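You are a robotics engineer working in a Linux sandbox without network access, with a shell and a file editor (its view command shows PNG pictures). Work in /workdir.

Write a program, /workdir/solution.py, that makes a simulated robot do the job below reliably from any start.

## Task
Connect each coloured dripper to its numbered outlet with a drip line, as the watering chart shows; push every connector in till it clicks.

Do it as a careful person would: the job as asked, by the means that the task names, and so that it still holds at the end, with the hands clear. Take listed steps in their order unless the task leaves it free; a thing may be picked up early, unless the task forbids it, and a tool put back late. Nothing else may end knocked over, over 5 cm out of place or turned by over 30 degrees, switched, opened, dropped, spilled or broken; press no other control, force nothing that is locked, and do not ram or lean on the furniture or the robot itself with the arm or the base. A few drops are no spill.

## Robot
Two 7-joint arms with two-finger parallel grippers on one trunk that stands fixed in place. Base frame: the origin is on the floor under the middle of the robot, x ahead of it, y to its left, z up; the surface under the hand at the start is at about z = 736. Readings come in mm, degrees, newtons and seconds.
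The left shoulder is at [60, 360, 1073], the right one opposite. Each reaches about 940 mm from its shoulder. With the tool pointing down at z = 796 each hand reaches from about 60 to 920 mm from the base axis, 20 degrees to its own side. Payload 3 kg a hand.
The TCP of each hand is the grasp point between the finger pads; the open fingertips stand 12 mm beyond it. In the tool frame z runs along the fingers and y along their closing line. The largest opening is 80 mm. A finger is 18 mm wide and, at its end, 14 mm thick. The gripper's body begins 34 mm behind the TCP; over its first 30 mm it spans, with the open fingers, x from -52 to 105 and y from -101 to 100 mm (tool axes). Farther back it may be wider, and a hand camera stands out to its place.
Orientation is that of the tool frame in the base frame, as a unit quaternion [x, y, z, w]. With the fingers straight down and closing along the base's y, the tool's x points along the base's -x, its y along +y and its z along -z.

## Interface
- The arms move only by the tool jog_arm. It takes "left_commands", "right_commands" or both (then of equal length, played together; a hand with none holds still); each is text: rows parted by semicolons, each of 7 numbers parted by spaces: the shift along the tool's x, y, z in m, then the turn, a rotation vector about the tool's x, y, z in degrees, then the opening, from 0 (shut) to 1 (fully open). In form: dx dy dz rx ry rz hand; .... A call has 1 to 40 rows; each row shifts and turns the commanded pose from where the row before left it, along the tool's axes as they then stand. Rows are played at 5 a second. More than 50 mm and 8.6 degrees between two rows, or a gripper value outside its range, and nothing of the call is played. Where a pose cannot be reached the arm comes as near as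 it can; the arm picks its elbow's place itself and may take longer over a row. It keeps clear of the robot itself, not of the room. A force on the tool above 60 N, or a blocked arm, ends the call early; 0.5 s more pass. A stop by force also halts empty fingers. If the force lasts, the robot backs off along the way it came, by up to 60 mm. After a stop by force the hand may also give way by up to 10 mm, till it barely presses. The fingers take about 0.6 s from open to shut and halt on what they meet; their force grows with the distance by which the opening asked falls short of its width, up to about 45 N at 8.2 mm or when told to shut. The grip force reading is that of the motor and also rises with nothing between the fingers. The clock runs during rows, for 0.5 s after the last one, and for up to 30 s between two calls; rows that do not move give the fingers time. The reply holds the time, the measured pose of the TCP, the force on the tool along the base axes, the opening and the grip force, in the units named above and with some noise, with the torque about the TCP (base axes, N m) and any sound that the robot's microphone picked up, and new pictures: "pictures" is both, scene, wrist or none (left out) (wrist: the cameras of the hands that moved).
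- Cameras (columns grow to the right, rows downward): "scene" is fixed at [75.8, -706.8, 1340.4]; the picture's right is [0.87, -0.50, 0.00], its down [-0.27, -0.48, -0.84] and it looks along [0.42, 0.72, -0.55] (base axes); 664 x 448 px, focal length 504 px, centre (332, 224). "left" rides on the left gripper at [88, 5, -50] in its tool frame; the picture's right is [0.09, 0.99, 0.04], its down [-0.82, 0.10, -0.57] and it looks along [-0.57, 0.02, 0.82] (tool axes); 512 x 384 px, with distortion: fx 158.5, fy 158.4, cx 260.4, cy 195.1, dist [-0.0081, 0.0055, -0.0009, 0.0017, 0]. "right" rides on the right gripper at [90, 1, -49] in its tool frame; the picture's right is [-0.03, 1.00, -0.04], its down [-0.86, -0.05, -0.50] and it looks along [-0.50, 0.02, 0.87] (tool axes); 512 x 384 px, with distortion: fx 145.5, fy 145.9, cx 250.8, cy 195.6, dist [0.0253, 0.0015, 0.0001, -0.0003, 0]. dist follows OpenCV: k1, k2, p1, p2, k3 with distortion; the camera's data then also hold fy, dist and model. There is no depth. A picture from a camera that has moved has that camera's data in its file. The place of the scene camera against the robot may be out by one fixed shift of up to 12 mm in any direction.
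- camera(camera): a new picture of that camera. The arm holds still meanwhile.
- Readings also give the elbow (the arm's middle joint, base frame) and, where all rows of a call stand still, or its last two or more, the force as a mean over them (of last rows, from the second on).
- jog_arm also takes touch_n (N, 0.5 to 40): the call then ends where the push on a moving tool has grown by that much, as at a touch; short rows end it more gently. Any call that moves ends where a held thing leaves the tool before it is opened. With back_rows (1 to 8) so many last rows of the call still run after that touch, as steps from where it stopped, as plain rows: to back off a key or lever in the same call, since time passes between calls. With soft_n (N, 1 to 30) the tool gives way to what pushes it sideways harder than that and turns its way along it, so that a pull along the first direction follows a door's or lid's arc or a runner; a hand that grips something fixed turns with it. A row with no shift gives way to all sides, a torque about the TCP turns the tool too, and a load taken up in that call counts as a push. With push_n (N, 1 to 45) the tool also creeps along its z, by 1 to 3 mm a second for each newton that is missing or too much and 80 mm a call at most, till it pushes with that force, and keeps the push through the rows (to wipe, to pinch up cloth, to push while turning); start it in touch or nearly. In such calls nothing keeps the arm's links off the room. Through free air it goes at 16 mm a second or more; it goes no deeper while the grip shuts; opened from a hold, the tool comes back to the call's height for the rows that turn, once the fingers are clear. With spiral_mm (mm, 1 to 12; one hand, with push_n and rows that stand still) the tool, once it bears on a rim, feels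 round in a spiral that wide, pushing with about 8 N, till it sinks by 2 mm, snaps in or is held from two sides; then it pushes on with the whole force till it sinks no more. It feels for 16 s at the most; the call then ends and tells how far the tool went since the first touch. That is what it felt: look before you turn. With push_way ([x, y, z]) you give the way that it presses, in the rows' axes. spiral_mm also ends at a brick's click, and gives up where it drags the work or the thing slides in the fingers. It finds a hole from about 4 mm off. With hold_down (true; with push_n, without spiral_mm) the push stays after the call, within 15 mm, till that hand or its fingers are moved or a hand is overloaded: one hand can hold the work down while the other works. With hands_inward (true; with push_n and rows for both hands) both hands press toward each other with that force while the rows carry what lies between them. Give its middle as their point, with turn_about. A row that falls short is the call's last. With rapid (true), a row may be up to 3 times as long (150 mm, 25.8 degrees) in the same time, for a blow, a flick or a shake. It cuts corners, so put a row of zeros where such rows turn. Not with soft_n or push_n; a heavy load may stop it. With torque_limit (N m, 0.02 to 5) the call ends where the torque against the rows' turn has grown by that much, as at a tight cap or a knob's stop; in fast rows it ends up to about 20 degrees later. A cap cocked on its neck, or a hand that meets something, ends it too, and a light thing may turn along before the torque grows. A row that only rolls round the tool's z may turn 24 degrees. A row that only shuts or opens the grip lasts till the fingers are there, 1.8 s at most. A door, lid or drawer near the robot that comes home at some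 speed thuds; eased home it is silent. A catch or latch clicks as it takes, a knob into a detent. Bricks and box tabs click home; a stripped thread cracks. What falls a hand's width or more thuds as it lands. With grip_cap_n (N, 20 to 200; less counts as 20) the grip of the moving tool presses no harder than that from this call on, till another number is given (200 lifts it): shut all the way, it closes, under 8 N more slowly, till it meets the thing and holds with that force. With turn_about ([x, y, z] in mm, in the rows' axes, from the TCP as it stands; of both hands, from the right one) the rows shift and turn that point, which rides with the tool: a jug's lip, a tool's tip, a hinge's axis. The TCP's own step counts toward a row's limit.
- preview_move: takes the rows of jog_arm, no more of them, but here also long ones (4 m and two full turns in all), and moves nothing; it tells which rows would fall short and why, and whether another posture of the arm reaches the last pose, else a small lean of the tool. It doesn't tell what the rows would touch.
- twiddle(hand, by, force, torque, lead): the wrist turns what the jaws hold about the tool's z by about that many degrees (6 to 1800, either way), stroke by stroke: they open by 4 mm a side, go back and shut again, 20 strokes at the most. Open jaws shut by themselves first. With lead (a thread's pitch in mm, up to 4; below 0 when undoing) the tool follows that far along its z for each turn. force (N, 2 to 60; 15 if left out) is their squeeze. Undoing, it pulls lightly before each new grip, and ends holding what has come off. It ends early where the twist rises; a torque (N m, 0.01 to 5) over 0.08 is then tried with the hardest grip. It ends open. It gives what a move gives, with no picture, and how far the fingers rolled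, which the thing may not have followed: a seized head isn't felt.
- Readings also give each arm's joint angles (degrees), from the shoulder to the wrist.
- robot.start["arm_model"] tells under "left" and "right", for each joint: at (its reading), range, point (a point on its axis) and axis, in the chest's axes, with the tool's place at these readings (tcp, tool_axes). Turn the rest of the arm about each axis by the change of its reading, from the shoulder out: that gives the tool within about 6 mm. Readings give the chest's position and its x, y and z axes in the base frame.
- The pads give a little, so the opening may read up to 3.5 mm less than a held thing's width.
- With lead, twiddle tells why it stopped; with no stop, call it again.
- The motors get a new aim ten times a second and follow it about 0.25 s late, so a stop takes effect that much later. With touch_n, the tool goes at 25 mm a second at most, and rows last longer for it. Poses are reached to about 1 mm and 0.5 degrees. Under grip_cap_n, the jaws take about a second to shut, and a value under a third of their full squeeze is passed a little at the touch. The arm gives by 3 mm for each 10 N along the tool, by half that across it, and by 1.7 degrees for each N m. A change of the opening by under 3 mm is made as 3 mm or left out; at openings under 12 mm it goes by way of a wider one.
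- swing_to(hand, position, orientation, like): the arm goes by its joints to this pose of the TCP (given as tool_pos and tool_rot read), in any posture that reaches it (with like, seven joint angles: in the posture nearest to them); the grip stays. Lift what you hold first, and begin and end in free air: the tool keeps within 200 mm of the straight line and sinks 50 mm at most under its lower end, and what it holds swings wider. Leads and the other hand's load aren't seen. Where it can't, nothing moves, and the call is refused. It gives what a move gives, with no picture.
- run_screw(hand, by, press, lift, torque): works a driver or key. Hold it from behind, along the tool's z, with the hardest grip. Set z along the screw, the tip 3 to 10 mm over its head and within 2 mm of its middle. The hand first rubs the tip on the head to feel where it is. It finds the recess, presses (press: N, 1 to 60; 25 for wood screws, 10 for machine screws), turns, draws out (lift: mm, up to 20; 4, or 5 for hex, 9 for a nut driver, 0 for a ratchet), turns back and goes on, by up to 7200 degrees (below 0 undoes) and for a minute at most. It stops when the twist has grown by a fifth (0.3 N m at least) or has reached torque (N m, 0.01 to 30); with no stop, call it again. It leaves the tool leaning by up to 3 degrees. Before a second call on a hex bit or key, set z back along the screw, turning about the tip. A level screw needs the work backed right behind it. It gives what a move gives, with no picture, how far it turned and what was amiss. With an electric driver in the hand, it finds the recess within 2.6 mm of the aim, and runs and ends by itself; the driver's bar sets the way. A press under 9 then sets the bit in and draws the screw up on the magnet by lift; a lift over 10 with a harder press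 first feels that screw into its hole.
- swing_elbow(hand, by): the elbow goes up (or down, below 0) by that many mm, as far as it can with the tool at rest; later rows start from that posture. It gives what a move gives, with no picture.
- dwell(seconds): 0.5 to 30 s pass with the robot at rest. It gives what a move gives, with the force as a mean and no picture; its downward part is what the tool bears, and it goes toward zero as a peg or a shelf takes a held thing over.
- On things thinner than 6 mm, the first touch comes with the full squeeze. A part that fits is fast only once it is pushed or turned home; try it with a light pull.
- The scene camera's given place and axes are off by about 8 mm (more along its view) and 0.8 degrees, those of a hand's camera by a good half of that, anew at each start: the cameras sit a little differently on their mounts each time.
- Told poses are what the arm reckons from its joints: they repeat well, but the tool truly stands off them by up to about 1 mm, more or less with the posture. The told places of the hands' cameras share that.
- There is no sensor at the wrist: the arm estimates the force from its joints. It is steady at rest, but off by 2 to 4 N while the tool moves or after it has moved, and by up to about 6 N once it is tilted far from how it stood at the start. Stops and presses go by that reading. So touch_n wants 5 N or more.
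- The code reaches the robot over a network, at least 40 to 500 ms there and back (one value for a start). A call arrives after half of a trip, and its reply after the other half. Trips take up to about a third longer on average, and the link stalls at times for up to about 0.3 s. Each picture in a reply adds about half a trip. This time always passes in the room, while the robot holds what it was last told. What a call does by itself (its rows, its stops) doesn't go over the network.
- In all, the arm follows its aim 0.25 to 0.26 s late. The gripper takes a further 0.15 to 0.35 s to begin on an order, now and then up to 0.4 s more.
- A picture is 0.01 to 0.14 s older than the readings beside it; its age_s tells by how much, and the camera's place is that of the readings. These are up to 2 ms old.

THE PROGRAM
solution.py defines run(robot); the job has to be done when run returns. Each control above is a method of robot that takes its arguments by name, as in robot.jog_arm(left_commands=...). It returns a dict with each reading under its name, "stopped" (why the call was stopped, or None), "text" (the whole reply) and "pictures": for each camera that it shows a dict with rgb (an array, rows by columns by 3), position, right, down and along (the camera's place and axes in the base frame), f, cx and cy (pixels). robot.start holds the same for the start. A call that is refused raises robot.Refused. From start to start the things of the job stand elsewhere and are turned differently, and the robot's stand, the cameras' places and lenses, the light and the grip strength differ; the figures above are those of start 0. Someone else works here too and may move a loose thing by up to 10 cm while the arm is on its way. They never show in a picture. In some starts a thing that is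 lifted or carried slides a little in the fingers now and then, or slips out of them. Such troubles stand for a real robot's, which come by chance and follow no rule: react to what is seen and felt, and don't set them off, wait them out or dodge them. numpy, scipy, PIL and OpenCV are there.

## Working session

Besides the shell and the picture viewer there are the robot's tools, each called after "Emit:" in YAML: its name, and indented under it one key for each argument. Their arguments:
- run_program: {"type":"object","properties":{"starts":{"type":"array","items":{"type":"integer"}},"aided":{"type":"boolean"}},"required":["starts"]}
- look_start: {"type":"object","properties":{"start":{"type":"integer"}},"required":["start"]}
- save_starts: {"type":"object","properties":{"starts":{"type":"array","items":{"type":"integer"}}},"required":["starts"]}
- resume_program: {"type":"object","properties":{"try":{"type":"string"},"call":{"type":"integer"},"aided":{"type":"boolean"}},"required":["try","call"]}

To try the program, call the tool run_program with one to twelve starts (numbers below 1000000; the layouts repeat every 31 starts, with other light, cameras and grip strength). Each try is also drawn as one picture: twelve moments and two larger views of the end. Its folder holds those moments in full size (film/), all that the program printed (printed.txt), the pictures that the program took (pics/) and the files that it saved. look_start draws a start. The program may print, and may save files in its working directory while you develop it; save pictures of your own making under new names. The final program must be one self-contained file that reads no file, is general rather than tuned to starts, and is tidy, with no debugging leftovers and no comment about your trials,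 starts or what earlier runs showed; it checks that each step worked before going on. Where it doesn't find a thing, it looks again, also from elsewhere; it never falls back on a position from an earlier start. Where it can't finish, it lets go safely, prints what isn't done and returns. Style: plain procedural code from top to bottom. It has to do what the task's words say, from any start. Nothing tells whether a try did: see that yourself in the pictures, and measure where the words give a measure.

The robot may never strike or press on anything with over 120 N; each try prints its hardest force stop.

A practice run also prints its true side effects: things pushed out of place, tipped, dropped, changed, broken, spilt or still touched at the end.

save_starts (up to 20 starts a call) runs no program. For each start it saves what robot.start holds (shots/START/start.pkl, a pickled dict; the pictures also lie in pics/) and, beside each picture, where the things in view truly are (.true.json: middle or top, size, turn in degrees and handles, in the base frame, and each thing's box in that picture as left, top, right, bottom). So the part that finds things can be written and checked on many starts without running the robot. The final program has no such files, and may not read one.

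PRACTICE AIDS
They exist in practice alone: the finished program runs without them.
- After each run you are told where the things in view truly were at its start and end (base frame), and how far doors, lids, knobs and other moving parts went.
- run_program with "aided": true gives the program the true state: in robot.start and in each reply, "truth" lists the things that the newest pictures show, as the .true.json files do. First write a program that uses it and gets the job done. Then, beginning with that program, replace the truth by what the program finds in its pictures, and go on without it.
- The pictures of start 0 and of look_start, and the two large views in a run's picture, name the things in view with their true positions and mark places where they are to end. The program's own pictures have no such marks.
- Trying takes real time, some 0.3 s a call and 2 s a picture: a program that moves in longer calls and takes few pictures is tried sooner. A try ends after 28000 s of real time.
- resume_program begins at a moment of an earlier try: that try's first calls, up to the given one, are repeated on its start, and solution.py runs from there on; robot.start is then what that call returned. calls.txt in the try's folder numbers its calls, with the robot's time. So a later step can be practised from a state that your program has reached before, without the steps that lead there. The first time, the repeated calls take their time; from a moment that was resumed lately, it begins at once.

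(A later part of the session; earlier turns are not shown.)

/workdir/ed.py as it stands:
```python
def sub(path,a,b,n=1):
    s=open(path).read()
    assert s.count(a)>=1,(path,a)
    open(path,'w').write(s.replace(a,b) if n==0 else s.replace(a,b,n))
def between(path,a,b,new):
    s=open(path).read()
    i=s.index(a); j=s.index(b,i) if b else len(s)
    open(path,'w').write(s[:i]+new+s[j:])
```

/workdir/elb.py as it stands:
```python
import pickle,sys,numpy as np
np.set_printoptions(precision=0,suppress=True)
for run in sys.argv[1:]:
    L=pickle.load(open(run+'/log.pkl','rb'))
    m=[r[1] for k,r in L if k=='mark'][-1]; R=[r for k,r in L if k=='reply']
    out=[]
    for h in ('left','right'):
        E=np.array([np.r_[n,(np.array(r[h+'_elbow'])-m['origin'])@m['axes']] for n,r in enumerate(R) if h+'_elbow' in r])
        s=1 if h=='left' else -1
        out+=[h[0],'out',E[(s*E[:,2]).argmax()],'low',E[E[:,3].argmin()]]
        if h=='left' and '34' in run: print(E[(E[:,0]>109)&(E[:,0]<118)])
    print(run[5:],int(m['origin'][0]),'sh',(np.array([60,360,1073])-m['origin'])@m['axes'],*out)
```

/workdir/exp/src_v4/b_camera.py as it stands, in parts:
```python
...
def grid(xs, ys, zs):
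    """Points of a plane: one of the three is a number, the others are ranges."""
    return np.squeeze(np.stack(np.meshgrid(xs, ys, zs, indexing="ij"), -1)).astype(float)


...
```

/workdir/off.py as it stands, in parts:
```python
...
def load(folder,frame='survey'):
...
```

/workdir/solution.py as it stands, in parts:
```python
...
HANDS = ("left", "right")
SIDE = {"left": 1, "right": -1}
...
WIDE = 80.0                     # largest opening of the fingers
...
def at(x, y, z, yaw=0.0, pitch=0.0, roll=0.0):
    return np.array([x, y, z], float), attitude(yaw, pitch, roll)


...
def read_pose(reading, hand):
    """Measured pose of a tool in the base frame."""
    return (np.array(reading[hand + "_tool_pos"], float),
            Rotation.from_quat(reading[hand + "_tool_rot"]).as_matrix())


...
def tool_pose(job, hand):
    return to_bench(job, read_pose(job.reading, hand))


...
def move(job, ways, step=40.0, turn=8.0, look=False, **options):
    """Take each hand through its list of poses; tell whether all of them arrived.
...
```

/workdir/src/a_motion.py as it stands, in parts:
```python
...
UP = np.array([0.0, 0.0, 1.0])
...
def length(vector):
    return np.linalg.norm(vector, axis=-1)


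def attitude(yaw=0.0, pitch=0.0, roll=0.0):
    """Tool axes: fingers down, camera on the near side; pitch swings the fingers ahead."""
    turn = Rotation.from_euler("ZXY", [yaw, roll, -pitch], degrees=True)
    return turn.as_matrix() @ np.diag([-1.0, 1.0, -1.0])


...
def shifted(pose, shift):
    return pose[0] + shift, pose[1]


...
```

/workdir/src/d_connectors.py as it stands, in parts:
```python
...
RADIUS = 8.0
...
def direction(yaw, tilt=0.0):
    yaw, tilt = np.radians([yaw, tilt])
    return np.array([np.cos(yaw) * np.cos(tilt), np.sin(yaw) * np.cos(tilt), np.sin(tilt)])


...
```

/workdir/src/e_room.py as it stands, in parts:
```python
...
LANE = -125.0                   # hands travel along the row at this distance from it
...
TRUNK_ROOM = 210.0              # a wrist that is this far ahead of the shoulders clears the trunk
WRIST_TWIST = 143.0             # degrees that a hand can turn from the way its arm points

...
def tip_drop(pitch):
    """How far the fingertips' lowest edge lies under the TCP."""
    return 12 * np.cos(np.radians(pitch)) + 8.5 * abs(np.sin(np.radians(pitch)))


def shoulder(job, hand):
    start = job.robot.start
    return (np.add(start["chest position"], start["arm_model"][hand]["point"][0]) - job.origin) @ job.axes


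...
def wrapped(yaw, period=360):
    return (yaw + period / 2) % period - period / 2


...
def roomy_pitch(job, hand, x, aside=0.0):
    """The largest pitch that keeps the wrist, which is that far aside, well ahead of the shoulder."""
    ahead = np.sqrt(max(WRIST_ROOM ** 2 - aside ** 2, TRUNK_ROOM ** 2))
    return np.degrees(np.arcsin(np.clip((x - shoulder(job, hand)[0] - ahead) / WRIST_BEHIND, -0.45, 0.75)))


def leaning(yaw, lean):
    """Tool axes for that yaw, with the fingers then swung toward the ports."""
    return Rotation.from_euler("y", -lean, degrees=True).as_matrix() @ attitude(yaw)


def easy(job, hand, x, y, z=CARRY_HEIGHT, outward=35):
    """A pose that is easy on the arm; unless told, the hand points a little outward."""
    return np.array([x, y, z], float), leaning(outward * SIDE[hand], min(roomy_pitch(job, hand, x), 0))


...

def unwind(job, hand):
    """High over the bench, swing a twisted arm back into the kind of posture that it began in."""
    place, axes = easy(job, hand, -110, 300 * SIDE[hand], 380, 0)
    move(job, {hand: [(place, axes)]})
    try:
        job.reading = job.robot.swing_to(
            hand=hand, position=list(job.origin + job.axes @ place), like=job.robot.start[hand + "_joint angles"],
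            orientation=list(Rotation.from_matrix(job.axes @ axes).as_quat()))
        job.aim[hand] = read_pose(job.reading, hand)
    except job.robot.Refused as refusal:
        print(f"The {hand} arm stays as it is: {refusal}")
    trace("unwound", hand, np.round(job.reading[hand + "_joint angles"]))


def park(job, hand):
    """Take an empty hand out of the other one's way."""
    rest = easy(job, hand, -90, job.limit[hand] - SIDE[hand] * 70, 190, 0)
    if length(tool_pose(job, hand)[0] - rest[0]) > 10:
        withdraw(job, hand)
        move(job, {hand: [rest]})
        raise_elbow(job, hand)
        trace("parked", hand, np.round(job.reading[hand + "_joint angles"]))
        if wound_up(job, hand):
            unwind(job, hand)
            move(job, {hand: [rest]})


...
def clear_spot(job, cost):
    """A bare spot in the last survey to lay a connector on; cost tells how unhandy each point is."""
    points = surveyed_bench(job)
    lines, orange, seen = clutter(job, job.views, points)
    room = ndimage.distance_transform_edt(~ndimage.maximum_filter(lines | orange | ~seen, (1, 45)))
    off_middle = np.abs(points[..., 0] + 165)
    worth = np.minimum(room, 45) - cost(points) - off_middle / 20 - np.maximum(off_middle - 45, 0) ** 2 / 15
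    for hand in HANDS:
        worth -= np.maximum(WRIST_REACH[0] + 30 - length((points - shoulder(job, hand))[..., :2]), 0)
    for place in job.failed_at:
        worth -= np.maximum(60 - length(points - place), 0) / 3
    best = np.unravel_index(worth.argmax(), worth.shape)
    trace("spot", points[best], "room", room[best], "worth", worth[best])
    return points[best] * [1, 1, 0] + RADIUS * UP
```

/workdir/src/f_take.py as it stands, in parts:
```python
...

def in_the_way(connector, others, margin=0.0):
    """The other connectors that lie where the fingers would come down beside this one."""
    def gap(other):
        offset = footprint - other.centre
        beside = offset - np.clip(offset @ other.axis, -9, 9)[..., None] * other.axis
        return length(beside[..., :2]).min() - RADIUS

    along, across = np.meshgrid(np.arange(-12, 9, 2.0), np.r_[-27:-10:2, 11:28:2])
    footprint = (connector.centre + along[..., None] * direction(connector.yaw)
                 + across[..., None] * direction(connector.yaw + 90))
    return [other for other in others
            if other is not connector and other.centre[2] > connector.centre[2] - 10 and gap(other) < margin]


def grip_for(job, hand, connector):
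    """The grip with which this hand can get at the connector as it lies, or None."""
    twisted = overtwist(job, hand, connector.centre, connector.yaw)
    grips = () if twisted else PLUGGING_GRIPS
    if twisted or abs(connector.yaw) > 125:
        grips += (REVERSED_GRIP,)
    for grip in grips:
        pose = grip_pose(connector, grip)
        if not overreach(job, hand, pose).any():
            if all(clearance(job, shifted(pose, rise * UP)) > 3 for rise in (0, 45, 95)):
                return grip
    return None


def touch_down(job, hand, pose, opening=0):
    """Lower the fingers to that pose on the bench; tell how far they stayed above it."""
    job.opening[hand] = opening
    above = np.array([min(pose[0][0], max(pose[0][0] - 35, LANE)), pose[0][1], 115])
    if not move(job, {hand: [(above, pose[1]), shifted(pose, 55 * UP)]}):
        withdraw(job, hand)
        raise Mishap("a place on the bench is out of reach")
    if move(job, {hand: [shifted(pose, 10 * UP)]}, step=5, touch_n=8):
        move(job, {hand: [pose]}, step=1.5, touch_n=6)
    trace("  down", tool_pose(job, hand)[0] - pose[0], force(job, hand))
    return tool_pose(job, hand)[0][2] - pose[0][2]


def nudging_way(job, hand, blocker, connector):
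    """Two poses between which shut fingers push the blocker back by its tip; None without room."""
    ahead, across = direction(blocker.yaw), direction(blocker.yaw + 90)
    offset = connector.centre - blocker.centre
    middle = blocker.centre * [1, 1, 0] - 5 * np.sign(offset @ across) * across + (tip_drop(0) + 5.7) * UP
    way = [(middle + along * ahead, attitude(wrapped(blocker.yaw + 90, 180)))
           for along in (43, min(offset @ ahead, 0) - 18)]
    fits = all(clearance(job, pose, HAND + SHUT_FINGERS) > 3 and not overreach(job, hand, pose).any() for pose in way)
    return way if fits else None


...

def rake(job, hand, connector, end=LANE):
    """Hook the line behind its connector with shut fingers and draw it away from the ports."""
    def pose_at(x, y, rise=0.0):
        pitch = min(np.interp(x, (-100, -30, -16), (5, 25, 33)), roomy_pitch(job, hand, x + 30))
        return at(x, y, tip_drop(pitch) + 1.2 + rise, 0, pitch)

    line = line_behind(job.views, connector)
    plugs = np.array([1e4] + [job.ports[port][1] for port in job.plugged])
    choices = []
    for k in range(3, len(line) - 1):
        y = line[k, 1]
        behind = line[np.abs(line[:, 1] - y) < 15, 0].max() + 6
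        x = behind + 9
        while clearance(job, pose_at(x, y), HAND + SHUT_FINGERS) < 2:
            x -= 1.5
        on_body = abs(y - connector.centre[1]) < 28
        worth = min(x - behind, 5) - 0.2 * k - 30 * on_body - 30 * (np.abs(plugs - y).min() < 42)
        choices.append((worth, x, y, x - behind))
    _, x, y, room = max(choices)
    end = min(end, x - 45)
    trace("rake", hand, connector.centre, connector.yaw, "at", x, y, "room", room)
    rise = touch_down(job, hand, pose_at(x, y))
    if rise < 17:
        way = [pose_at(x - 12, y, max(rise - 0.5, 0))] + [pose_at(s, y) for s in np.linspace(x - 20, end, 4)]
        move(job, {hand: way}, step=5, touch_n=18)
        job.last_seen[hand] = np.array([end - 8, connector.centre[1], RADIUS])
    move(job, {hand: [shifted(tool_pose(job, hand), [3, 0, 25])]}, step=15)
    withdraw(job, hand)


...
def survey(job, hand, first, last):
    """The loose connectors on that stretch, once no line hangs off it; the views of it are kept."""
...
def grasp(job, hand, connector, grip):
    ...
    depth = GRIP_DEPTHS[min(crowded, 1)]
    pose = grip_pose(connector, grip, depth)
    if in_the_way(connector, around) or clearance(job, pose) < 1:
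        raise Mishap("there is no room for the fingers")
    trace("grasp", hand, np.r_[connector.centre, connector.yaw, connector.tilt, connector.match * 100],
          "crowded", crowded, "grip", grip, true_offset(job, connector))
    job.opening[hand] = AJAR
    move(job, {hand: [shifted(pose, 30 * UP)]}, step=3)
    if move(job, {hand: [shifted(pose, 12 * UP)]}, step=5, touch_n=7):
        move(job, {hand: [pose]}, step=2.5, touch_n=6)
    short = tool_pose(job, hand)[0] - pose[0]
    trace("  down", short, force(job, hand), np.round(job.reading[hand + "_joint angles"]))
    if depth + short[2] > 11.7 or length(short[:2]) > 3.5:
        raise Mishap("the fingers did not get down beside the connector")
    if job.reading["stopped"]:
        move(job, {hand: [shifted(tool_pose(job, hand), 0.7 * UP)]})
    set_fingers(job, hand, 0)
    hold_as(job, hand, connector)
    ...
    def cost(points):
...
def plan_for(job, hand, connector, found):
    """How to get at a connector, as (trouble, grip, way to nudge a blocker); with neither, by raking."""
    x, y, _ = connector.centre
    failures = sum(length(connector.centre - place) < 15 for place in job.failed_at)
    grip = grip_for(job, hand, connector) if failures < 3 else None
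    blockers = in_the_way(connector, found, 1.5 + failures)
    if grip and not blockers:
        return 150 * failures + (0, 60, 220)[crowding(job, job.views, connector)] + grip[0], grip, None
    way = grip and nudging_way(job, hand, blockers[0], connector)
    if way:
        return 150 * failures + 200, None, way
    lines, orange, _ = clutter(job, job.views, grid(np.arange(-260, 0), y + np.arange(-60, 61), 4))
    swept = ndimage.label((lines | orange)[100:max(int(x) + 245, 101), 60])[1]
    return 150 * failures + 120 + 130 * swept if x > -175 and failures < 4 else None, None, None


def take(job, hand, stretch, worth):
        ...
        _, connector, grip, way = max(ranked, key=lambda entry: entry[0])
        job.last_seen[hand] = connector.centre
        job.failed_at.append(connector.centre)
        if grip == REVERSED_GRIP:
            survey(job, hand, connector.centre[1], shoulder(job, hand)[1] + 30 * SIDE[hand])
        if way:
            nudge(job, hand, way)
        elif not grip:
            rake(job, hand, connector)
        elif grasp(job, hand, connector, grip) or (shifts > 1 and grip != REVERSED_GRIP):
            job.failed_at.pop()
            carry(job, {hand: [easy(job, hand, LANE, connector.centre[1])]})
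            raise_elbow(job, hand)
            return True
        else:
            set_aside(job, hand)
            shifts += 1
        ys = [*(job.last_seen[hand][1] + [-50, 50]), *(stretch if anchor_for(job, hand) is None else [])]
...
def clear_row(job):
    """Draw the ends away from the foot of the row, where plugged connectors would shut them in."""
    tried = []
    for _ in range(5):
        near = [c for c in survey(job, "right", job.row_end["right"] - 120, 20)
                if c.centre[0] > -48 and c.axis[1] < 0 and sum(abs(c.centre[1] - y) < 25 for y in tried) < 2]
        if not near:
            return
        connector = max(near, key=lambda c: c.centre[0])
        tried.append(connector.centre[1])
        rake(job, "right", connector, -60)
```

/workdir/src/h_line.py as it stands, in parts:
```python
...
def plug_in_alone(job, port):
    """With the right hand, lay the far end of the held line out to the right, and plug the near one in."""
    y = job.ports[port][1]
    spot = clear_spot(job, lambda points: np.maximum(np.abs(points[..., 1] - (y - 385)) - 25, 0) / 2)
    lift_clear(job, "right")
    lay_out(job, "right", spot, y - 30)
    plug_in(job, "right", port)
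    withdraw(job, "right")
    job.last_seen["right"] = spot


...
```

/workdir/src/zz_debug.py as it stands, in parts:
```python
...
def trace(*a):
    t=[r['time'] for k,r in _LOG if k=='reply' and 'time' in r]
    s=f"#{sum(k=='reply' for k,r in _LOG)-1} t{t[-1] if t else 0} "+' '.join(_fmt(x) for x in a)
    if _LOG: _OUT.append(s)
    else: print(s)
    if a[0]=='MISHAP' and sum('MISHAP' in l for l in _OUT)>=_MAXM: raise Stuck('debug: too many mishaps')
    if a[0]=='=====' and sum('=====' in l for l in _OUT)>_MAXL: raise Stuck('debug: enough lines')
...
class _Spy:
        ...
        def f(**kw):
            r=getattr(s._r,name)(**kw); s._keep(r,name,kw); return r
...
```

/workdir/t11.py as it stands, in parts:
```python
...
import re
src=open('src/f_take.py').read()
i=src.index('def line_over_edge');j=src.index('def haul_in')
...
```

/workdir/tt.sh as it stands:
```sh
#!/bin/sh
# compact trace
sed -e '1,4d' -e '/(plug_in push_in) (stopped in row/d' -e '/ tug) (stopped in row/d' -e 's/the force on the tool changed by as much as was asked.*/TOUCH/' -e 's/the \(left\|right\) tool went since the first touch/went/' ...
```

```bash
cd /workdir && cp -r src exp/src_v5 && python3 - <<'EOF'
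from ed import *
between('src/e_room.py','def unwind(','def park(','''def unwind(job, hand):
    """High over the bench, swing a twisted arm back into the kind of posture that it began in.

    A twisted wrist gets up there only with its fingers swung ahead.
    """
    x, y = shoulder(job, hand)[0] + UPRIGHT_REACH, 300 * SIDE[hand]
    if not any(move(job, {hand: [at(x, y, 400, 0, pitch)]}) for pitch in (0, 70)):
        x = LANE
    place, axes = at(x, y, 400)
    trace("unwinding", hand, np.round(job.reading[hand + "_joint angles"]), x)
    try:
        job.reading = job.robot.swing_to(
            hand=hand, position=list(job.origin + job.axes @ place), like=job.robot.start[hand + "_joint angles"],
            orientation=list(Rotation.from_matrix(job.axes @ axes).as_quat()))
        job.aim[hand] = read_pose(job.reading, hand)
    except job.robot.Refused as refusal:
        print(f"The {hand} arm stays as it is: {refusal}")
    trace("unwound", hand, np.round(job.reading[hand + "_joint angles"]))


''')
sub('src/e_room.py','WRIST_TWIST = ','UPRIGHT_REACH = 520.0           # with the hand this far ahead and high up, the upper arm stands upright\nWRIST_TWIST = ')
EOF
cat > exp/e6.py <<'EOF'

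import glob as _glob
def _run(robot):
    S=[_pickle.load(open(f,'rb')) for f in _glob.glob('/workdir/exp/state_*.pkl') if _WHICH[int(robot.start['time'])//10] in f]
    job=SimpleNamespace(**S[0]); job.robot=robot; job.reading=dict(robot.start,pictures={})
    job.aim={h:read_pose(robot.start,h) for h in HANDS}
    job.opening={h:(0 if robot.start[h+'_opening']<18 else WIDE) for h in HANDS}
    hand=max(HANDS,key=lambda h:abs(robot.start[h+'_joint angles'][4])+abs(robot.start[h+'_joint angles'][2])/3)
    st=_pickle.load(open('/workdir/shots/0/start.pkl','rb'))
    print(hand,np.round(robot.start[hand+'_joint angles']))
    robot.start=dict(robot.start,**{k:st[k] for k in ('arm_model','left_joint angles','right_joint angles')})
    unwind(job,hand)
    move(job,{hand:[easy(job, hand, -90, job.limit[hand] - SIDE[hand] * 70, 190, 0)]})
    print(np.round(job.reading[hand+'_joint angles']))
    print('elbow',max(((np.array(r['left_elbow'])-job.origin)@job.axes)[1] for k,r in _LOG if k=='reply' and 'left_elbow' in r))
    print('\n'.join(l[:170] for l in _OUT))
_WHICH={34:'start65',61:'start50',135:'start58',13:'start82',160:'start82',161:'start82',100:'start82',101:'start82',40:'start82'}
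EOF
cat src/[a-y]_*.py src/zz_debug.py exp/e6.py > solution.py
```

```text
(no output)
```

Emit:
resume_program:
  try: "021_start65"
  call: 163
  aided: true

```text
start 65: the program ran to its end; ended at 360 s after 9 calls; force stops 0; side effects: drip line0 b is still touched; picture: runs/027_start65/film.png
truly, at the start (base frame, mm): drip line middle [262.0, 59.0, 741.0]; line connector middle [281.0, 323.0, 746.0], turned -18.0 degrees; line connector middle [282.0, -209.0, 746.0], turned -176.0 degrees; drip line middle [370.0, -65.0, 741.0]; line connector middle [287.0, 173.0, 746.0], turned 39.0 degrees; line connector middle [330.0, -321.0, 746.0], turned 164.0 degrees; drip line middle [450.0, 183.0, 742.0]; line connector middle [393.0, 436.0, 746.0], turned -132.0 degrees; line connector middle [482.0, -83.0, 746.0], turned -4.0 degrees; drip line middle [439.0, -26.0, 742.0]; line connector middle [446.0, 244.0, 747.0], turned -122.0 degrees; line connector middle [435.0, -297.0, 746.0], turned 2.0 degrees; drip line middle [423.0, 71.0, 741.0]; line connector middle [428.0, 342.0, 747.0], turned -95.0 degrees; line connector middle [423.0, -199.0, 746.0], turned 169.0 degrees; potted aster middle [622.0, -208.0, 840.0], turned -131.0 degrees
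truly, at the end (base frame, mm): drip line middle [374.0, 155.0, 769.0]; line connector middle [489.0, 352.0, 778.0], turned -88.0 degrees; line connector middle [419.0, -77.0, 811.0], turned -63.0 degrees; drip line middle [370.0, -65.0, 741.0]; line connector middle [288.0, 174.0, 746.0], turned 40.0 degrees; line connector middle [331.0, -322.0, 746.0], turned 163.0 degrees; drip line middle [438.0, 181.0, 742.0]; line connector middle [392.0, 436.0, 746.0], turned -132.0 degrees; line connector middle [440.0, -87.0, 746.0], turned -4.0 degrees; drip line middle [436.0, -26.0, 742.0]; line connector middle [448.0, 244.0, 747.0], turned -156.0 degrees; line connector middle [436.0, -296.0, 746.0], turned 0.0 degrees; drip line middle [423.0, 71.0, 741.0]; line connector middle [428.0, 342.0, 747.0], turned -104.0 degrees; line connector middle [424.0, -199.0, 746.0], turned 156.0 degrees; potted aster middle [600.0, 363.0, 825.0], turned -64.0 degrees
left [-112.  -27.  100.  150. -121.  -32.  119.]
[  3. -20.  -2. 164.  -1.  36.   4.]
elbow 408.5302695729758
#0 t346.4    .. (<module> run) (left hand OOR: row 1)
#1 t347.3    .. (unwind <genexpr>) (left hand OOR: row 1 (row 1: joint 6, 7 at its end (1 is at the shoulder); short by 38.0 mm and 1.0 )
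#5 t352.3 unwinding left [-57. -30.  62. 156. -12. -32.  36.] 79.88
#6 t355.7 unwound left [  2.  -6.   7. 115.   1.  70.  10.]
```

Emit:
resume_program:
  try: "024_start82"
  call: 57
  aided: true

```text
start 82: the program ran to its end; ended at 144 s after 4 calls; force stops 0; side effects: none; picture: runs/028_start82/film.png
truly, at the start (base frame, mm): drip line middle [286.0, 42.0, 739.0]; line connector middle [286.0, -219.0, 744.0], turned -151.0 degrees; drip line middle [443.0, -207.0, 760.0]; line connector middle [589.0, -94.0, 797.0], turned 63.0 degrees; line connector middle [406.0, -453.0, 744.0], turned -5.0 degrees; drip line middle [445.0, 112.0, 739.0]; line connector middle [397.0, 378.0, 744.0], turned 8.0 degrees; line connector middle [472.0, -155.0, 744.0], turned 178.0 degrees; drip line middle [409.0, -115.0, 740.0]; line connector middle [339.0, 145.0, 744.0], turned 14.0 degrees; line connector middle [472.0, -377.0, 744.0], turned -166.0 degrees; drip line middle [460.0, 56.0, 742.0]; line connector middle [474.0, 324.0, 744.0], turned -2.0 degrees; line connector middle [387.0, -196.0, 745.0], turned 152.0 degrees; potted aster middle [600.0, -363.0, 823.0], turned -103.0 degrees; potted aster middle [603.0, -247.0, 838.0], turned -113.0 degrees
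truly, at the end (base frame, mm): drip line middle [286.0, 42.0, 739.0]; line connector middle [286.0, -219.0, 744.0], turned -151.0 degrees; drip line middle [436.0, -204.0, 760.0]; line connector middle [576.0, -81.0, 809.0], turned 76.0 degrees; line connector middle [409.0, -453.0, 744.0], turned -4.0 degrees; drip line middle [433.0, 110.0, 740.0]; line connector middle [395.0, 376.0, 744.0], turned 7.0 degrees; line connector middle [426.0, -158.0, 744.0], turned 169.0 degrees; drip line middle [394.0, -118.0, 740.0]; line connector middle [339.0, 146.0, 744.0], turned 16.0 degrees; line connector middle [434.0, -384.0, 744.0], turned -167.0 degrees; drip line middle [452.0, 54.0, 741.0]; line connector middle [475.0, 322.0, 744.0], turned -2.0 degrees; line connector middle [386.0, -206.0, 745.0], turned 167.0 degrees; baby pumpkin middle [380.0, -799.0, 756.0], turned -89.0 degrees; potted aster middle [604.0, 324.0, 823.0], turned -132.0 degrees
right [ 150.    6. -162.  174.  -58.   -6.   46.]
[-10.  -4. -27. 147.  -4.  36. -36.]
elbow 402.381688036723
#0 t131.4    .. (<module> run) (right hand OOR: row 1 (row 1: joint 3, 4 at its end (1 is at the shoulder); short by 27.0 mm and 7.0)
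#1 t132.3    .. (unwind <genexpr>) (right hand OOR: row 1 (row 1: joint 3, 4 at its end (1 is at the shoulder); short by 38.0 mm and 2.0)
#2 t135.2    .. (unwind <genexpr>) (right hand OOR: row 9 (row 9: joint 3, 6 at its end (1 is at the shoulder); short by 30.0 mm and 5.0)
#2 t135.2 unwinding right [ 159.   15. -164.  161.  -14.  -32.   13.] -125.00
#3 t141.0 unwound right [ -1. -45.  -1. 149.  -0.  76.  -2.]
```

Emit:
resume_program:
  try: "024_start82"
  call: 195
  aided: true

```text
start 82: the program ran to its end; ended at 424 s after 11 calls; force stops 0; side effects: drip line4 b is still touched; picture: runs/029_start82/film.png
truly, at the start (base frame, mm): drip line middle [286.0, 42.0, 739.0]; line connector middle [286.0, -219.0, 744.0], turned -151.0 degrees; drip line middle [443.0, -207.0, 760.0]; line connector middle [589.0, -94.0, 797.0], turned 63.0 degrees; line connector middle [406.0, -453.0, 744.0], turned -5.0 degrees; drip line middle [445.0, 112.0, 739.0]; line connector middle [397.0, 378.0, 744.0], turned 8.0 degrees; line connector middle [472.0, -155.0, 744.0], turned 178.0 degrees; drip line middle [409.0, -115.0, 740.0]; line connector middle [339.0, 145.0, 744.0], turned 14.0 degrees; line connector middle [472.0, -377.0, 744.0], turned -166.0 degrees; drip line middle [460.0, 56.0, 742.0]; line connector middle [474.0, 324.0, 744.0], turned -2.0 degrees; line connector middle [387.0, -196.0, 745.0], turned 152.0 degrees; potted aster middle [600.0, -363.0, 823.0], turned -103.0 degrees; potted aster middle [603.0, -247.0, 838.0], turned -113.0 degrees
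truly, at the end (base frame, mm): drip line middle [286.0, 42.0, 739.0]; line connector middle [279.0, 304.0, 744.0], turned 29.0 degrees; line connector middle [285.0, -219.0, 744.0], turned -151.0 degrees; drip line middle [429.0, -174.0, 761.0]; line connector middle [570.0, -14.0, 810.0], turned 100.0 degrees; line connector middle [413.0, -427.0, 744.0], turned -3.0 degrees; drip line middle [445.0, 103.0, 738.0]; line connector middle [399.0, 367.0, 744.0], turned 32.0 degrees; line connector middle [430.0, -162.0, 744.0], turned -10.0 degrees; drip line middle [381.0, -120.0, 739.0]; line connector middle [353.0, 149.0, 744.0], turned -171.0 degrees; line connector middle [434.0, -383.0, 745.0], turned 11.0 degrees; drip line middle [369.0, 123.0, 762.0]; line connector middle [481.0, 317.0, 776.0], turned -89.0 degrees; line connector middle [404.0, -110.0, 805.0], turned -115.0 degrees; potted aster middle [603.0, -247.0, 838.0], turned -113.0 degrees
left [-138.   25.  140.  163.  -25.   40.   26.]
[ 12. -21.  -7. 165.  -4.  36.  10.]
elbow 523.1589411563772
#0 t407.5    .. (<module> run) (left hand OOR: row 1)
#6 t414.5 unwinding left [-121.    6.  137.  114.   -5.   71.   18.] 88.04
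#7 t419.5 unwound left [ 13.  -4.   0. 114.   0.  70.  14.]
```

Emit:
resume_program:
  try: "022_start50"
  call: 256
  aided: true

```text
start 50: the program ran to its end; ended at 633 s after 10 calls; force stops 0; side effects: drip line1 b is still touched; picture: runs/030_start50/film.png
truly, at the start (base frame, mm): drip line middle [305.0, 144.0, 737.0]; line connector middle [273.0, 407.0, 742.0], turned -10.0 degrees; line connector middle [372.0, -116.0, 742.0], turned -171.0 degrees; drip line middle [388.0, 1.0, 737.0]; line connector middle [343.0, 268.0, 742.0], turned 10.0 degrees; line connector middle [426.0, -266.0, 742.0], turned -172.0 degrees; drip line middle [389.0, 219.0, 737.0]; line connector middle [305.0, 467.0, 742.0], turned 41.0 degrees; line connector middle [423.0, -47.0, 742.0], turned -170.0 degrees; drip line middle [433.0, 40.0, 737.0]; line connector middle [418.0, 309.0, 742.0], turned -172.0 degrees; line connector middle [432.0, -229.0, 743.0], turned 4.0 degrees; drip line middle [483.0, 128.0, 737.0]; line connector middle [479.0, 394.0, 742.0], turned 24.0 degrees; line connector middle [522.0, -132.0, 742.0], turned -153.0 degrees; potted aster middle [572.0, 492.0, 821.0], turned -44.0 degrees
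truly, at the end (base frame, mm): drip line middle [397.0, 272.0, 750.0]; line connector middle [474.0, 469.0, 774.0], turned -78.0 degrees; drip line middle [408.0, 157.0, 768.0]; line connector middle [491.0, 370.0, 774.0], turned -79.0 degrees; line connector middle [496.0, -63.0, 806.0], turned -89.0 degrees; drip line middle [389.0, 219.0, 737.0]; line connector middle [423.0, -47.0, 742.0], turned -170.0 degrees; drip line middle [433.0, 40.0, 737.0]; line connector middle [418.0, 309.0, 742.0], turned -172.0 degrees; line connector middle [432.0, -229.0, 743.0], turned 4.0 degrees; drip line middle [483.0, 128.0, 737.0]; line connector middle [479.0, 394.0, 742.0], turned 24.0 degrees; line connector middle [522.0, -132.0, 742.0], turned -153.0 degrees; potted aster middle [690.0, -68.0, 836.0], turned -103.0 degrees; potted aster middle [572.0, 492.0, 821.0], turned -44.0 degrees; potted aster middle [711.0, -171.0, 822.0], turned -15.0 degrees
left [-134.  -35.  119.  140. -109.  -33.  118.]
[ -6. -20. -12. 164.  -6.  35.  -0.]
elbow 491.10681709964666
#0 t616.8    .. (<module> run) (left hand OOR: row 1)
#1 t617.8    .. (unwind <genexpr>) (left hand OOR: row 1 (row 1: joint 6, 7 at its end (1 is at the shoulder); short by 35.0 mm and 1.0 )
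#6 t624.7 unwinding left [  45.  -31.  -51.  143. -136.   23.  118.] 81.20
#7 t628.8 unwound left [  1.  -6.  -5. 117.  -0.  70.   7.]
```

```bash
cd /workdir && python3 - <<'EOF'
from ed import *
F='src/f_take.py'
between(F,'def in_the_way(','def grip_for(','''def gap_to(connector, points):
    """How near the nearest of these points comes to a connector's body, seen from above."""
    offset = points - connector.centre
    beside = offset - np.clip(offset @ connector.axis, -9, 9)[..., None] * connector.axis
    return length(beside[..., :2]).min() - RADIUS


def in_the_way(connector, others, margin=0.0):
    """The other connectors that lie where the fingers would come down beside this one."""
    along, across = np.meshgrid(np.arange(-12, 9, 2.0), np.r_[-27:-10:2, 11:28:2])
    footprint = (connector.centre + along[..., None] * direction(connector.yaw)
                 + across[..., None] * direction(connector.yaw + 90))
    return [other for other in others if other is not connector
            and other.centre[2] > connector.centre[2] - 10 and gap_to(other, footprint) < margin]


''')
sub(F,"if move(job, {hand: [shifted(pose, 10 * UP)]}, step=5, touch_n=8):","if move(job, {hand: [shifted(pose, 20 * UP)]}, step=5, touch_n=8):")
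sub(F,"if move(job, {hand: [shifted(pose, 12 * UP)]}, step=5, touch_n=7):\n        move(job, {hand: [pose]}, step=2.5, touch_n=6)","if move(job, {hand: [shifted(pose, 17 * UP)]}, step=5, touch_n=7):\n        move(job, {hand: [pose]}, step=2, touch_n=6)")
sub(F,'''    middle = blocker.centre * [1, 1, 0] - 5 * np.sign(offset @ across) * across + (tip_drop(0) + 5.7) * UP
    way = [(middle + along * ahead, attitude(wrapped(blocker.yaw + 90, 180)))
           for along in (43, min(offset @ ahead, 0) - 18)]
''','''    lean = min(roomy_pitch(job, hand, blocker.centre[0], 100), 0)
    axes = leaning(wrapped(blocker.yaw + 90, 180), lean)
    middle = (blocker.centre - 5 * np.sign(offset @ across) * across - 8 * axes[:, 2]) * [1, 1, 0]
    way = [(middle + along * ahead + (tip_drop(lean) + 5.7) * UP, axes) for along in (43, min(offset @ ahead, 0) - 18)]
''')
sub(F,"def rake(job, hand, connector, end=LANE):","def rake(job, hand, connector, found, end=LANE):")
sub(F,'''        on_body = abs(y - connector.centre[1]) < 28
''','''        fingers = grid(x + np.arange(-9, 14, 2), y + np.arange(-15, 16, 3), RADIUS)
        on_body = (abs(y - connector.centre[1]) < 28) + 2 * any(gap_to(other, fingers) < 3 for other in found)
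''')
sub(F,"            rake(job, hand, connector)\n","            rake(job, hand, connector, found)\n")
sub(F,'''        near = [c for c in survey(job, "right", job.row_end["right"] - 120, 20)
                if c''','''        found = survey(job, "right", job.row_end["right"] - 120, 20)
        near = [c for c in found
                if c''')
sub(F,'rake(job, "right", connector, -60)','rake(job, "right", connector, found, -60)')
sub(F,'''    grip = grip_for(job, hand, connector) if failures < 3 else None
''','''    room_to_rake = x > -175
    grip = grip_for(job, hand, connector) if failures < (2 if room_to_rake else 4) else None
''')
sub(F,"if x > -175 and failures < 4 else None, None, None","if room_to_rake and failures < 4 else None, None, None")
sub('src/e_room.py',"    worth = np.minimum(room, 45) - cost(points) - off_middle / 20 - np.maximum(off_middle - 45, 0) ** 2 / 15\n",
"    worth = np.interp(room, (0, 22, 45), (0, 55, 78)) - cost(points)\n    worth -= off_middle / 20 + np.maximum(off_middle - 45, 0) ** 2 / 15\n")
sub('src/h_line.py',"lambda points: np.maximum(np.abs(points[..., 1] - (y - 385)) - 25, 0) / 2)","lambda points: np.interp(y - points[..., 1], (0, 270, 360, 410, 910), (280, 18, 0, 0, 300)))")
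sub('src/zz_debug.py','_MAXM=6','_MAXM=14')
EOF
./build.sh; grep -h "spot" runs/02[1-4]*/trace.txt | awk '{for(i=1;i<=NF;i++) if($i=="room") print int($(i+1)/5)*5}' | sort -n | uniq -c | tr '\n' ';'; ./tt.sh runs/024_start82 150 | grep -v "hardest press" | sed -n '/===== white/,$p' | head -70
```

```text
      1 5;      1 10;      6 15;      6 20;     20 25;     14 30;     22 35;     45 40;     80 45;      4 55;      2 70;      3 75;      1 80;      1 85;      1 100;      1 110;      1 125;      1 140;      1 155;      1 160;#652 t1375.8 ===== white
#657 t1383.8 survey right ([ -93 -321 8 -55 91] [-100 -358 8 -85 90] [-26 147 11 51 89])
#657 t1383.8 ranked ((-253 (0 19) False -320) (-162 None False -357) (-496 None False 147))
#657 t1383.8 rake right [ -99.6 -357.8 8. ] -85.17 at -87.31 -320.31 room 9.00
#659 t1393.5 down [ 0.9 -0.2 13.9] [0.1 0.2 3.1]
#669 t1409.2 survey right ([-108 -358 8 -90 58] [ -99 -328 8 -62 85] [-29 153 10 55 90])
#669 t1409.2 ranked ((-192 None True -357) (-235 None True -328) (-365 None False 152))
#669 t1409.2 nudge right [ -74.3 -363.8 17.7] [-102.6 -309.8 17.7]
#672 t1419.6 down [-0.1 0.8 -0.5] [-0.4 -1.4 1.8]
#681 t1436.0 survey right ([-131 -304 7 -44 90] [-141 -357 8 -89 89] [-30 155 10 55 89])
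#681 t1436.0 ranked ((-249 (0 19) False -303) (97 (0 19) False -357) (-364 None False 154))
#684 t1448.1 grasp right [-141.2 -357. 7.4 -88.1 -1.1 90.1] crowded 0 grip (0 19) (TRUE [ 0.9 -0.6 -0.4])
#687 t1455.3 down [ 0.2 0.3 -0.1] [-0.2 -1. 2.1] [ 87. 56. -55. 158. 96. 30. 29.]
#688 t1457.1 shut 15.20 21.40
#691 t1464.6 spot [-165. -329.8 4. ] room 9.00 worth 7.83
#705 t1529.0 laid right [109. 12. -60. 141. -20. 19. 32.]
#707 t1534.1 in hand right [-0. 0. 0.4] 2.78 1.00 15.20 (TRUE [ 1. 0.3 -0.2])
#707 t1534.1 tilt 0 16.18
#710 t1542.8 pushed [-16.4 79.6 8.1] [-0. -0.5 0.4] 15.20
#713 t1548.6 seen in 1 [-0.8] (TRUE [-0.5 -0.3 -0.3])
#718 t1556.7 survey right ([-161 -341 8 -91 84])
#718 t1556.7 ranked ((-334 (0 19) False -340))
#721 t1566.7 grasp right [-161.1 -340.3 7.5 -89.6 -1.3 86.4] crowded 0 grip (0 19) (TRUE [ 0.1 -0. -0.5])
#723 t1574.0 down [-0.3 -0. 13.2] [ 0.4 -0.9 0.8] [ 67. 31. -40. 164. 80. 4. 38.]
#723 t1574.0 MISHAP white the fingers did not get down beside the connector
#728 t1583.2 parked right [ 105. 5. -142. 147. 5. 37. -42.]
#730 t1591.4 unwound right [ -2. -42. 0. 150. 0. 72. -2.]
#733 t1597.4 survey right ([-146 -338 8 -74 68] [-158 -349 8 -61 57])
#733 t1597.4 ranked ((-582 None True -337) (-594 None True -348))
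#733 t1597.4 nudge right [-141.5 -388.8 17.7] [-173.2 -331.8 17.7]
#736 t1606.0 down [-0.3 0. 0.3] [-0. -2.5 1.7]
#743 t1622.7 unwound right [ -2. -42. 0. 150. 0. 72. -3.]
#745 t1626.4 survey right ([-189 -310 8 -94 90] [-164 -305 8 -119 91])
#745 t1626.4 ranked ((-1239 None True -310) (-1203 None True -305))
#745 t1626.4 nudge right [-197.2 -352.6 17.7] [-192. -285.1 17.7]
#749 t1636.4 MISHAP white a place on the bench is out of reach
#754 t1642.6 parked right [-30. -4. -7. 147. -1. 36. -37.]
#756 t1646.2 survey right ([-189 -310 8 -94 91] [-164 -305 8 -119 91])
#756 t1646.2 ranked ((-599 None True -310) (-355 None True -305))
#756 t1646.2 nudge right [-196.9 -352.9 17.7] [-192. -285.3 17.7]
#760 t1656.0 MISHAP white a place on the bench is out of reach
#760 t1656.0 real 2045.81 cpu 89.53 pics 219
```

```bash
cd /workdir && cat > exp/inject.py <<'EOF'

_PLANS={0:{'red':('lift_clear',4,'right'),'yellow':('tug',1,'left'),'blue':('insert',1,'left'),'white':('lay_out',5,'right'),'green':('insert',11,'right')},
        1:{'red':('take_second_end',3,'right'),'yellow':('insert',3,'right'),'blue':('carry',1,'right'),'white':('insert',3,'right'),'green':('lift_clear',6,'right')}}
_connect=connect; _play=play; _STATE={}
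def connect(job,colour):
    plan=_PLANS[int(job.origin[0]>545)]
    _STATE.clear()
    if colour in plan: _STATE.update(plan=plan.pop(colour),n=0)
    return _connect(job,colour)
def play(job,rows,**o):
    r=_play(job,rows,**o)
    if _STATE and _STATE['plan'][0] in [f.name for f in _tb.extract_stack()]:
        _STATE['n']+=1; name,n,hand=_STATE['plan']
        if _STATE['n']>=n and job.held[hand]:
            _STATE.clear(); trace('INJECT',name,hand,tool_pose(job,hand)[0])
            job.robot.jog_arm(**{hand+'_commands':'0 0 0 0 0 0 0.5; 0 0 0 0 0 0 0.5; 0 0 0 0 0 0 0.5'})
            x=job.robot.jog_arm(**{hand+'_commands':'0 0 0 0 0 0 0; 0 0 0 0 0 0 0'})
            r[hand+'_opening']=x[hand+'_opening']
    return r
EOF
cat src/[a-y]_*.py src/zz_debug.py exp/inject.py > solution.py; python3 -c "import solution"; python3 - <<'EOF'
import pickle,numpy as np
F=pickle.load(open('/workdir/frames.pkl','rb'))
print({k:int(v[0][0]) for k,v in F.items()})
EOF
```

```text
{0: 599, 1: 581, 2: 593, 3: 512, 5: 551, 6: 605, 7: 586, 8: 643, 9: 1073, 10: 601, 11: 589, 12: 591, 13: 564, 14: 676, 15: 562, 16: 567, 19: 554, 21: 642, 22: 600, 23: 562, 24: 557, 25: 582, 26: 507, 27: 890, 29: 587, 31: 595, 32: 573, 48: 592, 51: 495, 62: 597, 82: 489, 1000: 648, 5000: 698}
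```

Emit:
run_program:
  starts: [63,88]
  aided: true

```text
start 63: the program ran to its end; ended at 2314 s after 906 calls; force stops 0; side effects: none; picture: runs/031_start63/film.png
truly, at the start (base frame, mm): drip line middle [351.0, 83.0, 734.0]; line connector middle [344.0, 354.0, 740.0], turned 2.0 degrees; line connector middle [352.0, -187.0, 740.0], turned -180.0 degrees; drip line middle [413.0, -126.0, 736.0]; line connector middle [399.0, 139.0, 740.0], turned 15.0 degrees; line connector middle [388.0, -394.0, 740.0], turned 165.0 degrees; drip line middle [412.0, 103.0, 734.0]; line connector middle [439.0, 362.0, 740.0], turned -29.0 degrees; line connector middle [425.0, -166.0, 740.0], turned -172.0 degrees; drip line middle [474.0, -18.0, 734.0]; line connector middle [478.0, 232.0, 740.0], turned 24.0 degrees; line connector middle [470.0, -269.0, 740.0], turned -156.0 degrees; drip line middle [526.0, 41.0, 734.0]; line connector middle [494.0, 287.0, 740.0], turned 38.0 degrees; line connector middle [528.0, -214.0, 740.0], turned -155.0 degrees; potted aster middle [693.0, -187.0, 834.0], turned -53.0 degrees
truly, at the end (base frame, mm): drip line middle [446.0, 188.0, 747.0]; line connector middle [568.0, 25.0, 772.0], turned -87.0 degrees; drip line middle [447.0, 100.0, 747.0]; line connector middle [555.0, 270.0, 771.0], turned -76.0 degrees; line connector middle [572.0, -55.0, 772.0], turned -91.0 degrees; drip line middle [441.0, 21.0, 748.0]; line connector middle [560.0, 170.0, 771.0], turned -82.0 degrees; line connector middle [574.0, -95.0, 771.0], turned 108.0 degrees; drip line middle [454.0, -168.0, 750.0]; line connector middle [570.0, -15.0, 772.0], turned 93.0 degrees; line connector middle [585.0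, -299.0, 772.0], turned 93.0 degrees; drip line middle [445.0, -81.0, 749.0]; line connector middle [579.0, -200.0, 772.0], turned 93.0 degrees; line connector middle [564.0, 65.0, 772.0], turned -93.0 degrees; potted aster middle [661.0, 385.0, 819.0], turned -95.0 degrees; baby pumpkin middle [494.0, -750.0, 749.0], turned -87.0 degrees
red: the right hand has no proper hold of its connector
port yellow: the right hand has no proper hold of its connector
yellow: port yellow is empty
yellow: the fingers did not get down beside the connector
blue: the right hand has no proper hold of its connector
port 1: the right hand has no proper hold of its connector
white: port 1 is empty
All five drippers are connected.

start 88: the program ran to its end; ended at 1751 s after 728 calls; force stops 0; side effects: none; picture: runs/031_start88/film.png
truly, at the start (base frame, mm): drip line middle [271.0, 97.0, 748.0]; line connector middle [248.0, 363.0, 753.0], turned -12.0 degrees; line connector middle [257.0, -170.0, 753.0], turned 171.0 degrees; drip line middle [336.0, -77.0, 748.0]; line connector middle [333.0, 194.0, 753.0], turned 1.0 degrees; line connector middle [334.0, -347.0, 753.0], turned 180.0 degrees; drip line middle [447.0, 134.0, 749.0]; line connector middle [386.0, 397.0, 753.0], turned 19.0 degrees; line connector middle [471.0, -132.0, 753.0], turned 175.0 degrees; drip line middle [380.0, 40.0, 748.0]; line connector middle [390.0, 300.0, 753.0], turned 9.0 degrees; line connector middle [389.0, -215.0, 753.0], turned -151.0 degrees; drip line middle [454.0, 42.0, 748.0]; line connector middle [465.0, 291.0, 753.0], turned 38.0 degrees; line connector middle [449.0, -217.0, 753.0], turned -160.0 degrees; potted aster middle [605.0, -197.0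, 847.0], turned -103.0 degrees
truly, at the end (base frame, mm): drip line middle [371.0, -156.0, 763.0]; line connector middle [494.0, -295.0, 786.0], turned -97.0 degrees; line connector middle [498.0, -11.0, 785.0], turned -90.0 degrees; drip line middle [381.0, 107.0, 763.0]; line connector middle [502.0, 275.0, 785.0], turned -90.0 degrees; line connector middle [498.0, -50.0, 785.0], turned -91.0 degrees; drip line middle [369.0, -66.0, 762.0]; line connector middle [496.0, -195.0, 785.0], turned 88.0 degrees; line connector middle [499.0, 70.0, 785.0], turned -102.0 degrees; drip line middle [389.0, 192.0, 761.0]; line connector middle [503.0, 375.0, 785.0], turned -90.0 degrees; line connector middle [499.0, 30.0, 785.0], turned -93.0 degrees; drip line middle [371.0, 46.0, 762.0]; line connector middle [501.0, 175.0, 785.0], turned -90.0 degrees; line connector middle [497.0, -90.0, 785.0], turned -94.0 degrees; potted aster middle [618.0, 381.0, 832.0], turned -83.0 degrees
yellow: the left hand has no proper hold of its connector
port blue: the left hand has no proper hold of its connector
blue: port blue is empty
All five drippers are connected.
```

```bash
cd /workdir && ls runs | tail -4; for r in 031_start63 031_start88; do echo $r; ./tt.sh runs/$r 150 | grep "=====\|INJECT\|MISHAP\|FAILED\|unw\|thud\|leant\|hardest\|nudge \|spot\|real"; done; python3 elb.py runs/031*
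```

```text
029_start82
030_start50
031_start63
031_start88
031_start63
#34 t75.8 ===== red
#49 t120.8 spot [-116. 71.9 4. ] room 33.94 worth 63.42
#67 t187.2 INJECT take_second_end right [ -40.6 -412.6 135.1]
#68 t189.3 .. (survey look_down) (heard: thud)
#77 t210.6 MISHAP red the right hand has no proper hold of its connector
#83 t220.6 spot [-215. 43.2 4. ] room 44.91 worth 73.70
#164 t404.3 unwinding left [ 129. 10. -124. 115. 8. 70. 5.] 19.09
#165 t409.1 unwound left [ 9. -5. -1. 116. 0. 70. 11.]
#181 t449.5 ===== yellow
#196 t486.6 spot [-212. 81.8 4. ] room 45.00 worth 75.38
#231 t593.1 spot [-217. 296.6 4. ] room 44.94 worth 56.34
#283 t690.9 INJECT insert right [ -95. -140. 79.9]
#284 t692.8 .. (insert carry) (heard: thud)
#285 t694.7 INSERT FAILED yellow the right hand has no proper hold of its connector
#307 t731.1 unwinding left [-132. 7. 142. 116. -5. 70. 15.] 19.09
#308 t735.9 unwound left [ -4. -5. 12. 116. 1. 70. 10.]
#315 t746.8 MISHAP yellow port yellow is empty
#329 t770.2 unwinding right [ 116. 17. -117. 117. 16. 71. -10.] -19.33
#330 t774.4 unwound right [ 18. -7. -13. 118. -2. 70. 3.]
#346 t819.6 spot [-117. 17.6 4. ] room 36.00 worth 66.00
#391 t950.3 MISHAP yellow the fingers did not get down beside the connector
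#399 t963.4 spot [-216. -19.3 4. ] room 44.91 worth 57.13
#437 t1078.9 spot [-216. 315.9 4. ] room 44.92 worth 45.66
#504 t1218.7 .. (unwind <genexpr>) (left hand OOR: row 1 (row 1: joint 3 at its end (1 is at the shoulder); short by 37.0 mm and 2.0 deg)
#507 t1223.2 .. (unwind <genexpr>) (left hand OOR: row 3 (row 3: joint 6 at its end (1 is at the shoulder); short by 4.0 mm and 1.0 degr)
#507 t1223.2 unwinding left [-58. -27. 64. 157. -4. -33. 28.] 19.09
#508 t1226.7 unwound left [ 1. -5. 7. 116. 1. 70. 10.]
#546 t1305.3 unwinding right [ 131. 11. -129. 117. 9. 70. -5.] -19.33
#547 t1309.7 unwound right [ 17. -7. -12. 117. -1. 70. 3.]
#548 t1312.6 ===== blue
#561 t1347.6 INJECT carry right [-164.2 -138.5 59.7]
#563 t1351.1 MISHAP blue the right hand has no proper hold of its connector
#584 t1402.8 spot [-215. -13.4 4. ] room 43.97 worth 57.92
#647 t1596.4 unwinding right [ 122. 14. -122. 117. 12. 71. -8.] -19.33
#648 t1600.8 unwound right [ 18. -7. -12. 118. -2. 69. 3.]
#649 t1603.8 ===== white
#665 t1644.8 spot [-195. -329. 4.] room 45.65 worth 76.50
#683 t1718.1 INJECT insert right [-32.1 80.7 48. ]
#685 t1721.6 INSERT FAILED 1 the right hand has no proper hold of its connector
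#694 t1742.3 MISHAP white port 1 is empty
#715 t1788.9 spot [-145. -309.1 4. ] room 45.22 worth 77.00
#762 t1934.9 spot [-115. -396.9 4. ] room 26.17 worth 53.53
#796 t2025.6 ===== green
#811 t2065.0 spot [-146. -409.9 4. ] room 45.35 worth 77.05
#846 t2183.2 spot [-201. -454. 4.] room 44.91 worth 69.07
#906 t2313.9 real 3368.54 cpu 70.62 pics 219
031_start88
#25 t52.9 unwinding left [ 131. 11. -127. 115. 9. 73. -0.] 65.33
#26 t57.6 unwound left [ 7. -7. 1. 115. 0. 72. 7.]
#52 t108.1 ===== red
#67 t144.3 spot [-120. -10.7 4. ] room 25.00 worth 55.32
#143 t326.6 ===== yellow
#158 t365.1 spot [-130. 6.7 4. ] room 36.00 worth 67.25
#188 t460.3 INJECT tug left [-125.2 6.2 104.8]
#189 t462.0 .. (tug carry) (heard: thud)
#190 t463.7 MISHAP yellow the left hand has no proper hold of its connector
#200 t477.3 spot [-183. 46.8 4. ] room 37.12 worth 66.42
#272 t662.0 ===== blue
#298 t724.1 spot [-173. -211.7 4. ] room 45.00 worth 72.05
#319 t775.6 spot [-199. 17.9 4. ] room 22.00 worth 42.24
#355 t878.1 spot [-174. 372.4 4. ] room 44.92 worth 47.14
#411 t982.9 INJECT insert left [-49.6 185.6 82.5]
#413 t986.3 INSERT FAILED blue the left hand has no proper hold of its connector
#426 t1004.0 MISHAP blue port blue is empty
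#433 t1012.5 spot [-108. 154.2 4. ] room 22.20 worth 22.67
#458 t1104.9 spot [-174. 374.6 4. ] room 45.19 worth 61.64
#537 t1258.3 ===== white
#552 t1291.9 spot [-165. -329. 4.] room 68.12 worth 78.00
#606 t1449.8 unwinding right [-126. 10. 134. 116. -8. 72. 12.] 75.28
#607 t1455.5 unwound right [ 3. -7. 2. 115. -0. 72. 6.]
#608 t1458.5 ===== green
#624 t1493.6 spot [-200. -219.9 4. ] room 45.00 worth 71.70
#645 t1543.7 spot [-165. -409.6 4. ] room 117.43 worth 78.00
#694 t1694.8 .. (unwind <genexpr>) (right hand OOR: row 1 (row 1: joint 1, 3 at its end (1 is at the shoulder); short by 35.0 mm and 2.0)
#695 t1697.8 unwinding right [-39. -20. 44. 158. -2. -32. 15.] 75.28
#696 t1701.2 unwound right [ 3. -7. 2. 115. 0. 72. 6.]
#728 t1750.9 real 2608.47 cpu 51.56 pics 192
031_start63 581 sh [-501.  402.  341.] l out [ 145. -305.  509.  579.] low [  99. -721.  197.  468.] r out [ 544. -503. -498.  611.] low [ 540. -254. -411.  470.]
031_start88 509 sh [-455.  364.  327.] l out [ 197. -467.  488.  629.] low [ 224. -604.   84.  403.] r out [ 444. -377. -524.  599.] low [ 436. -668. -158.  459.]
```

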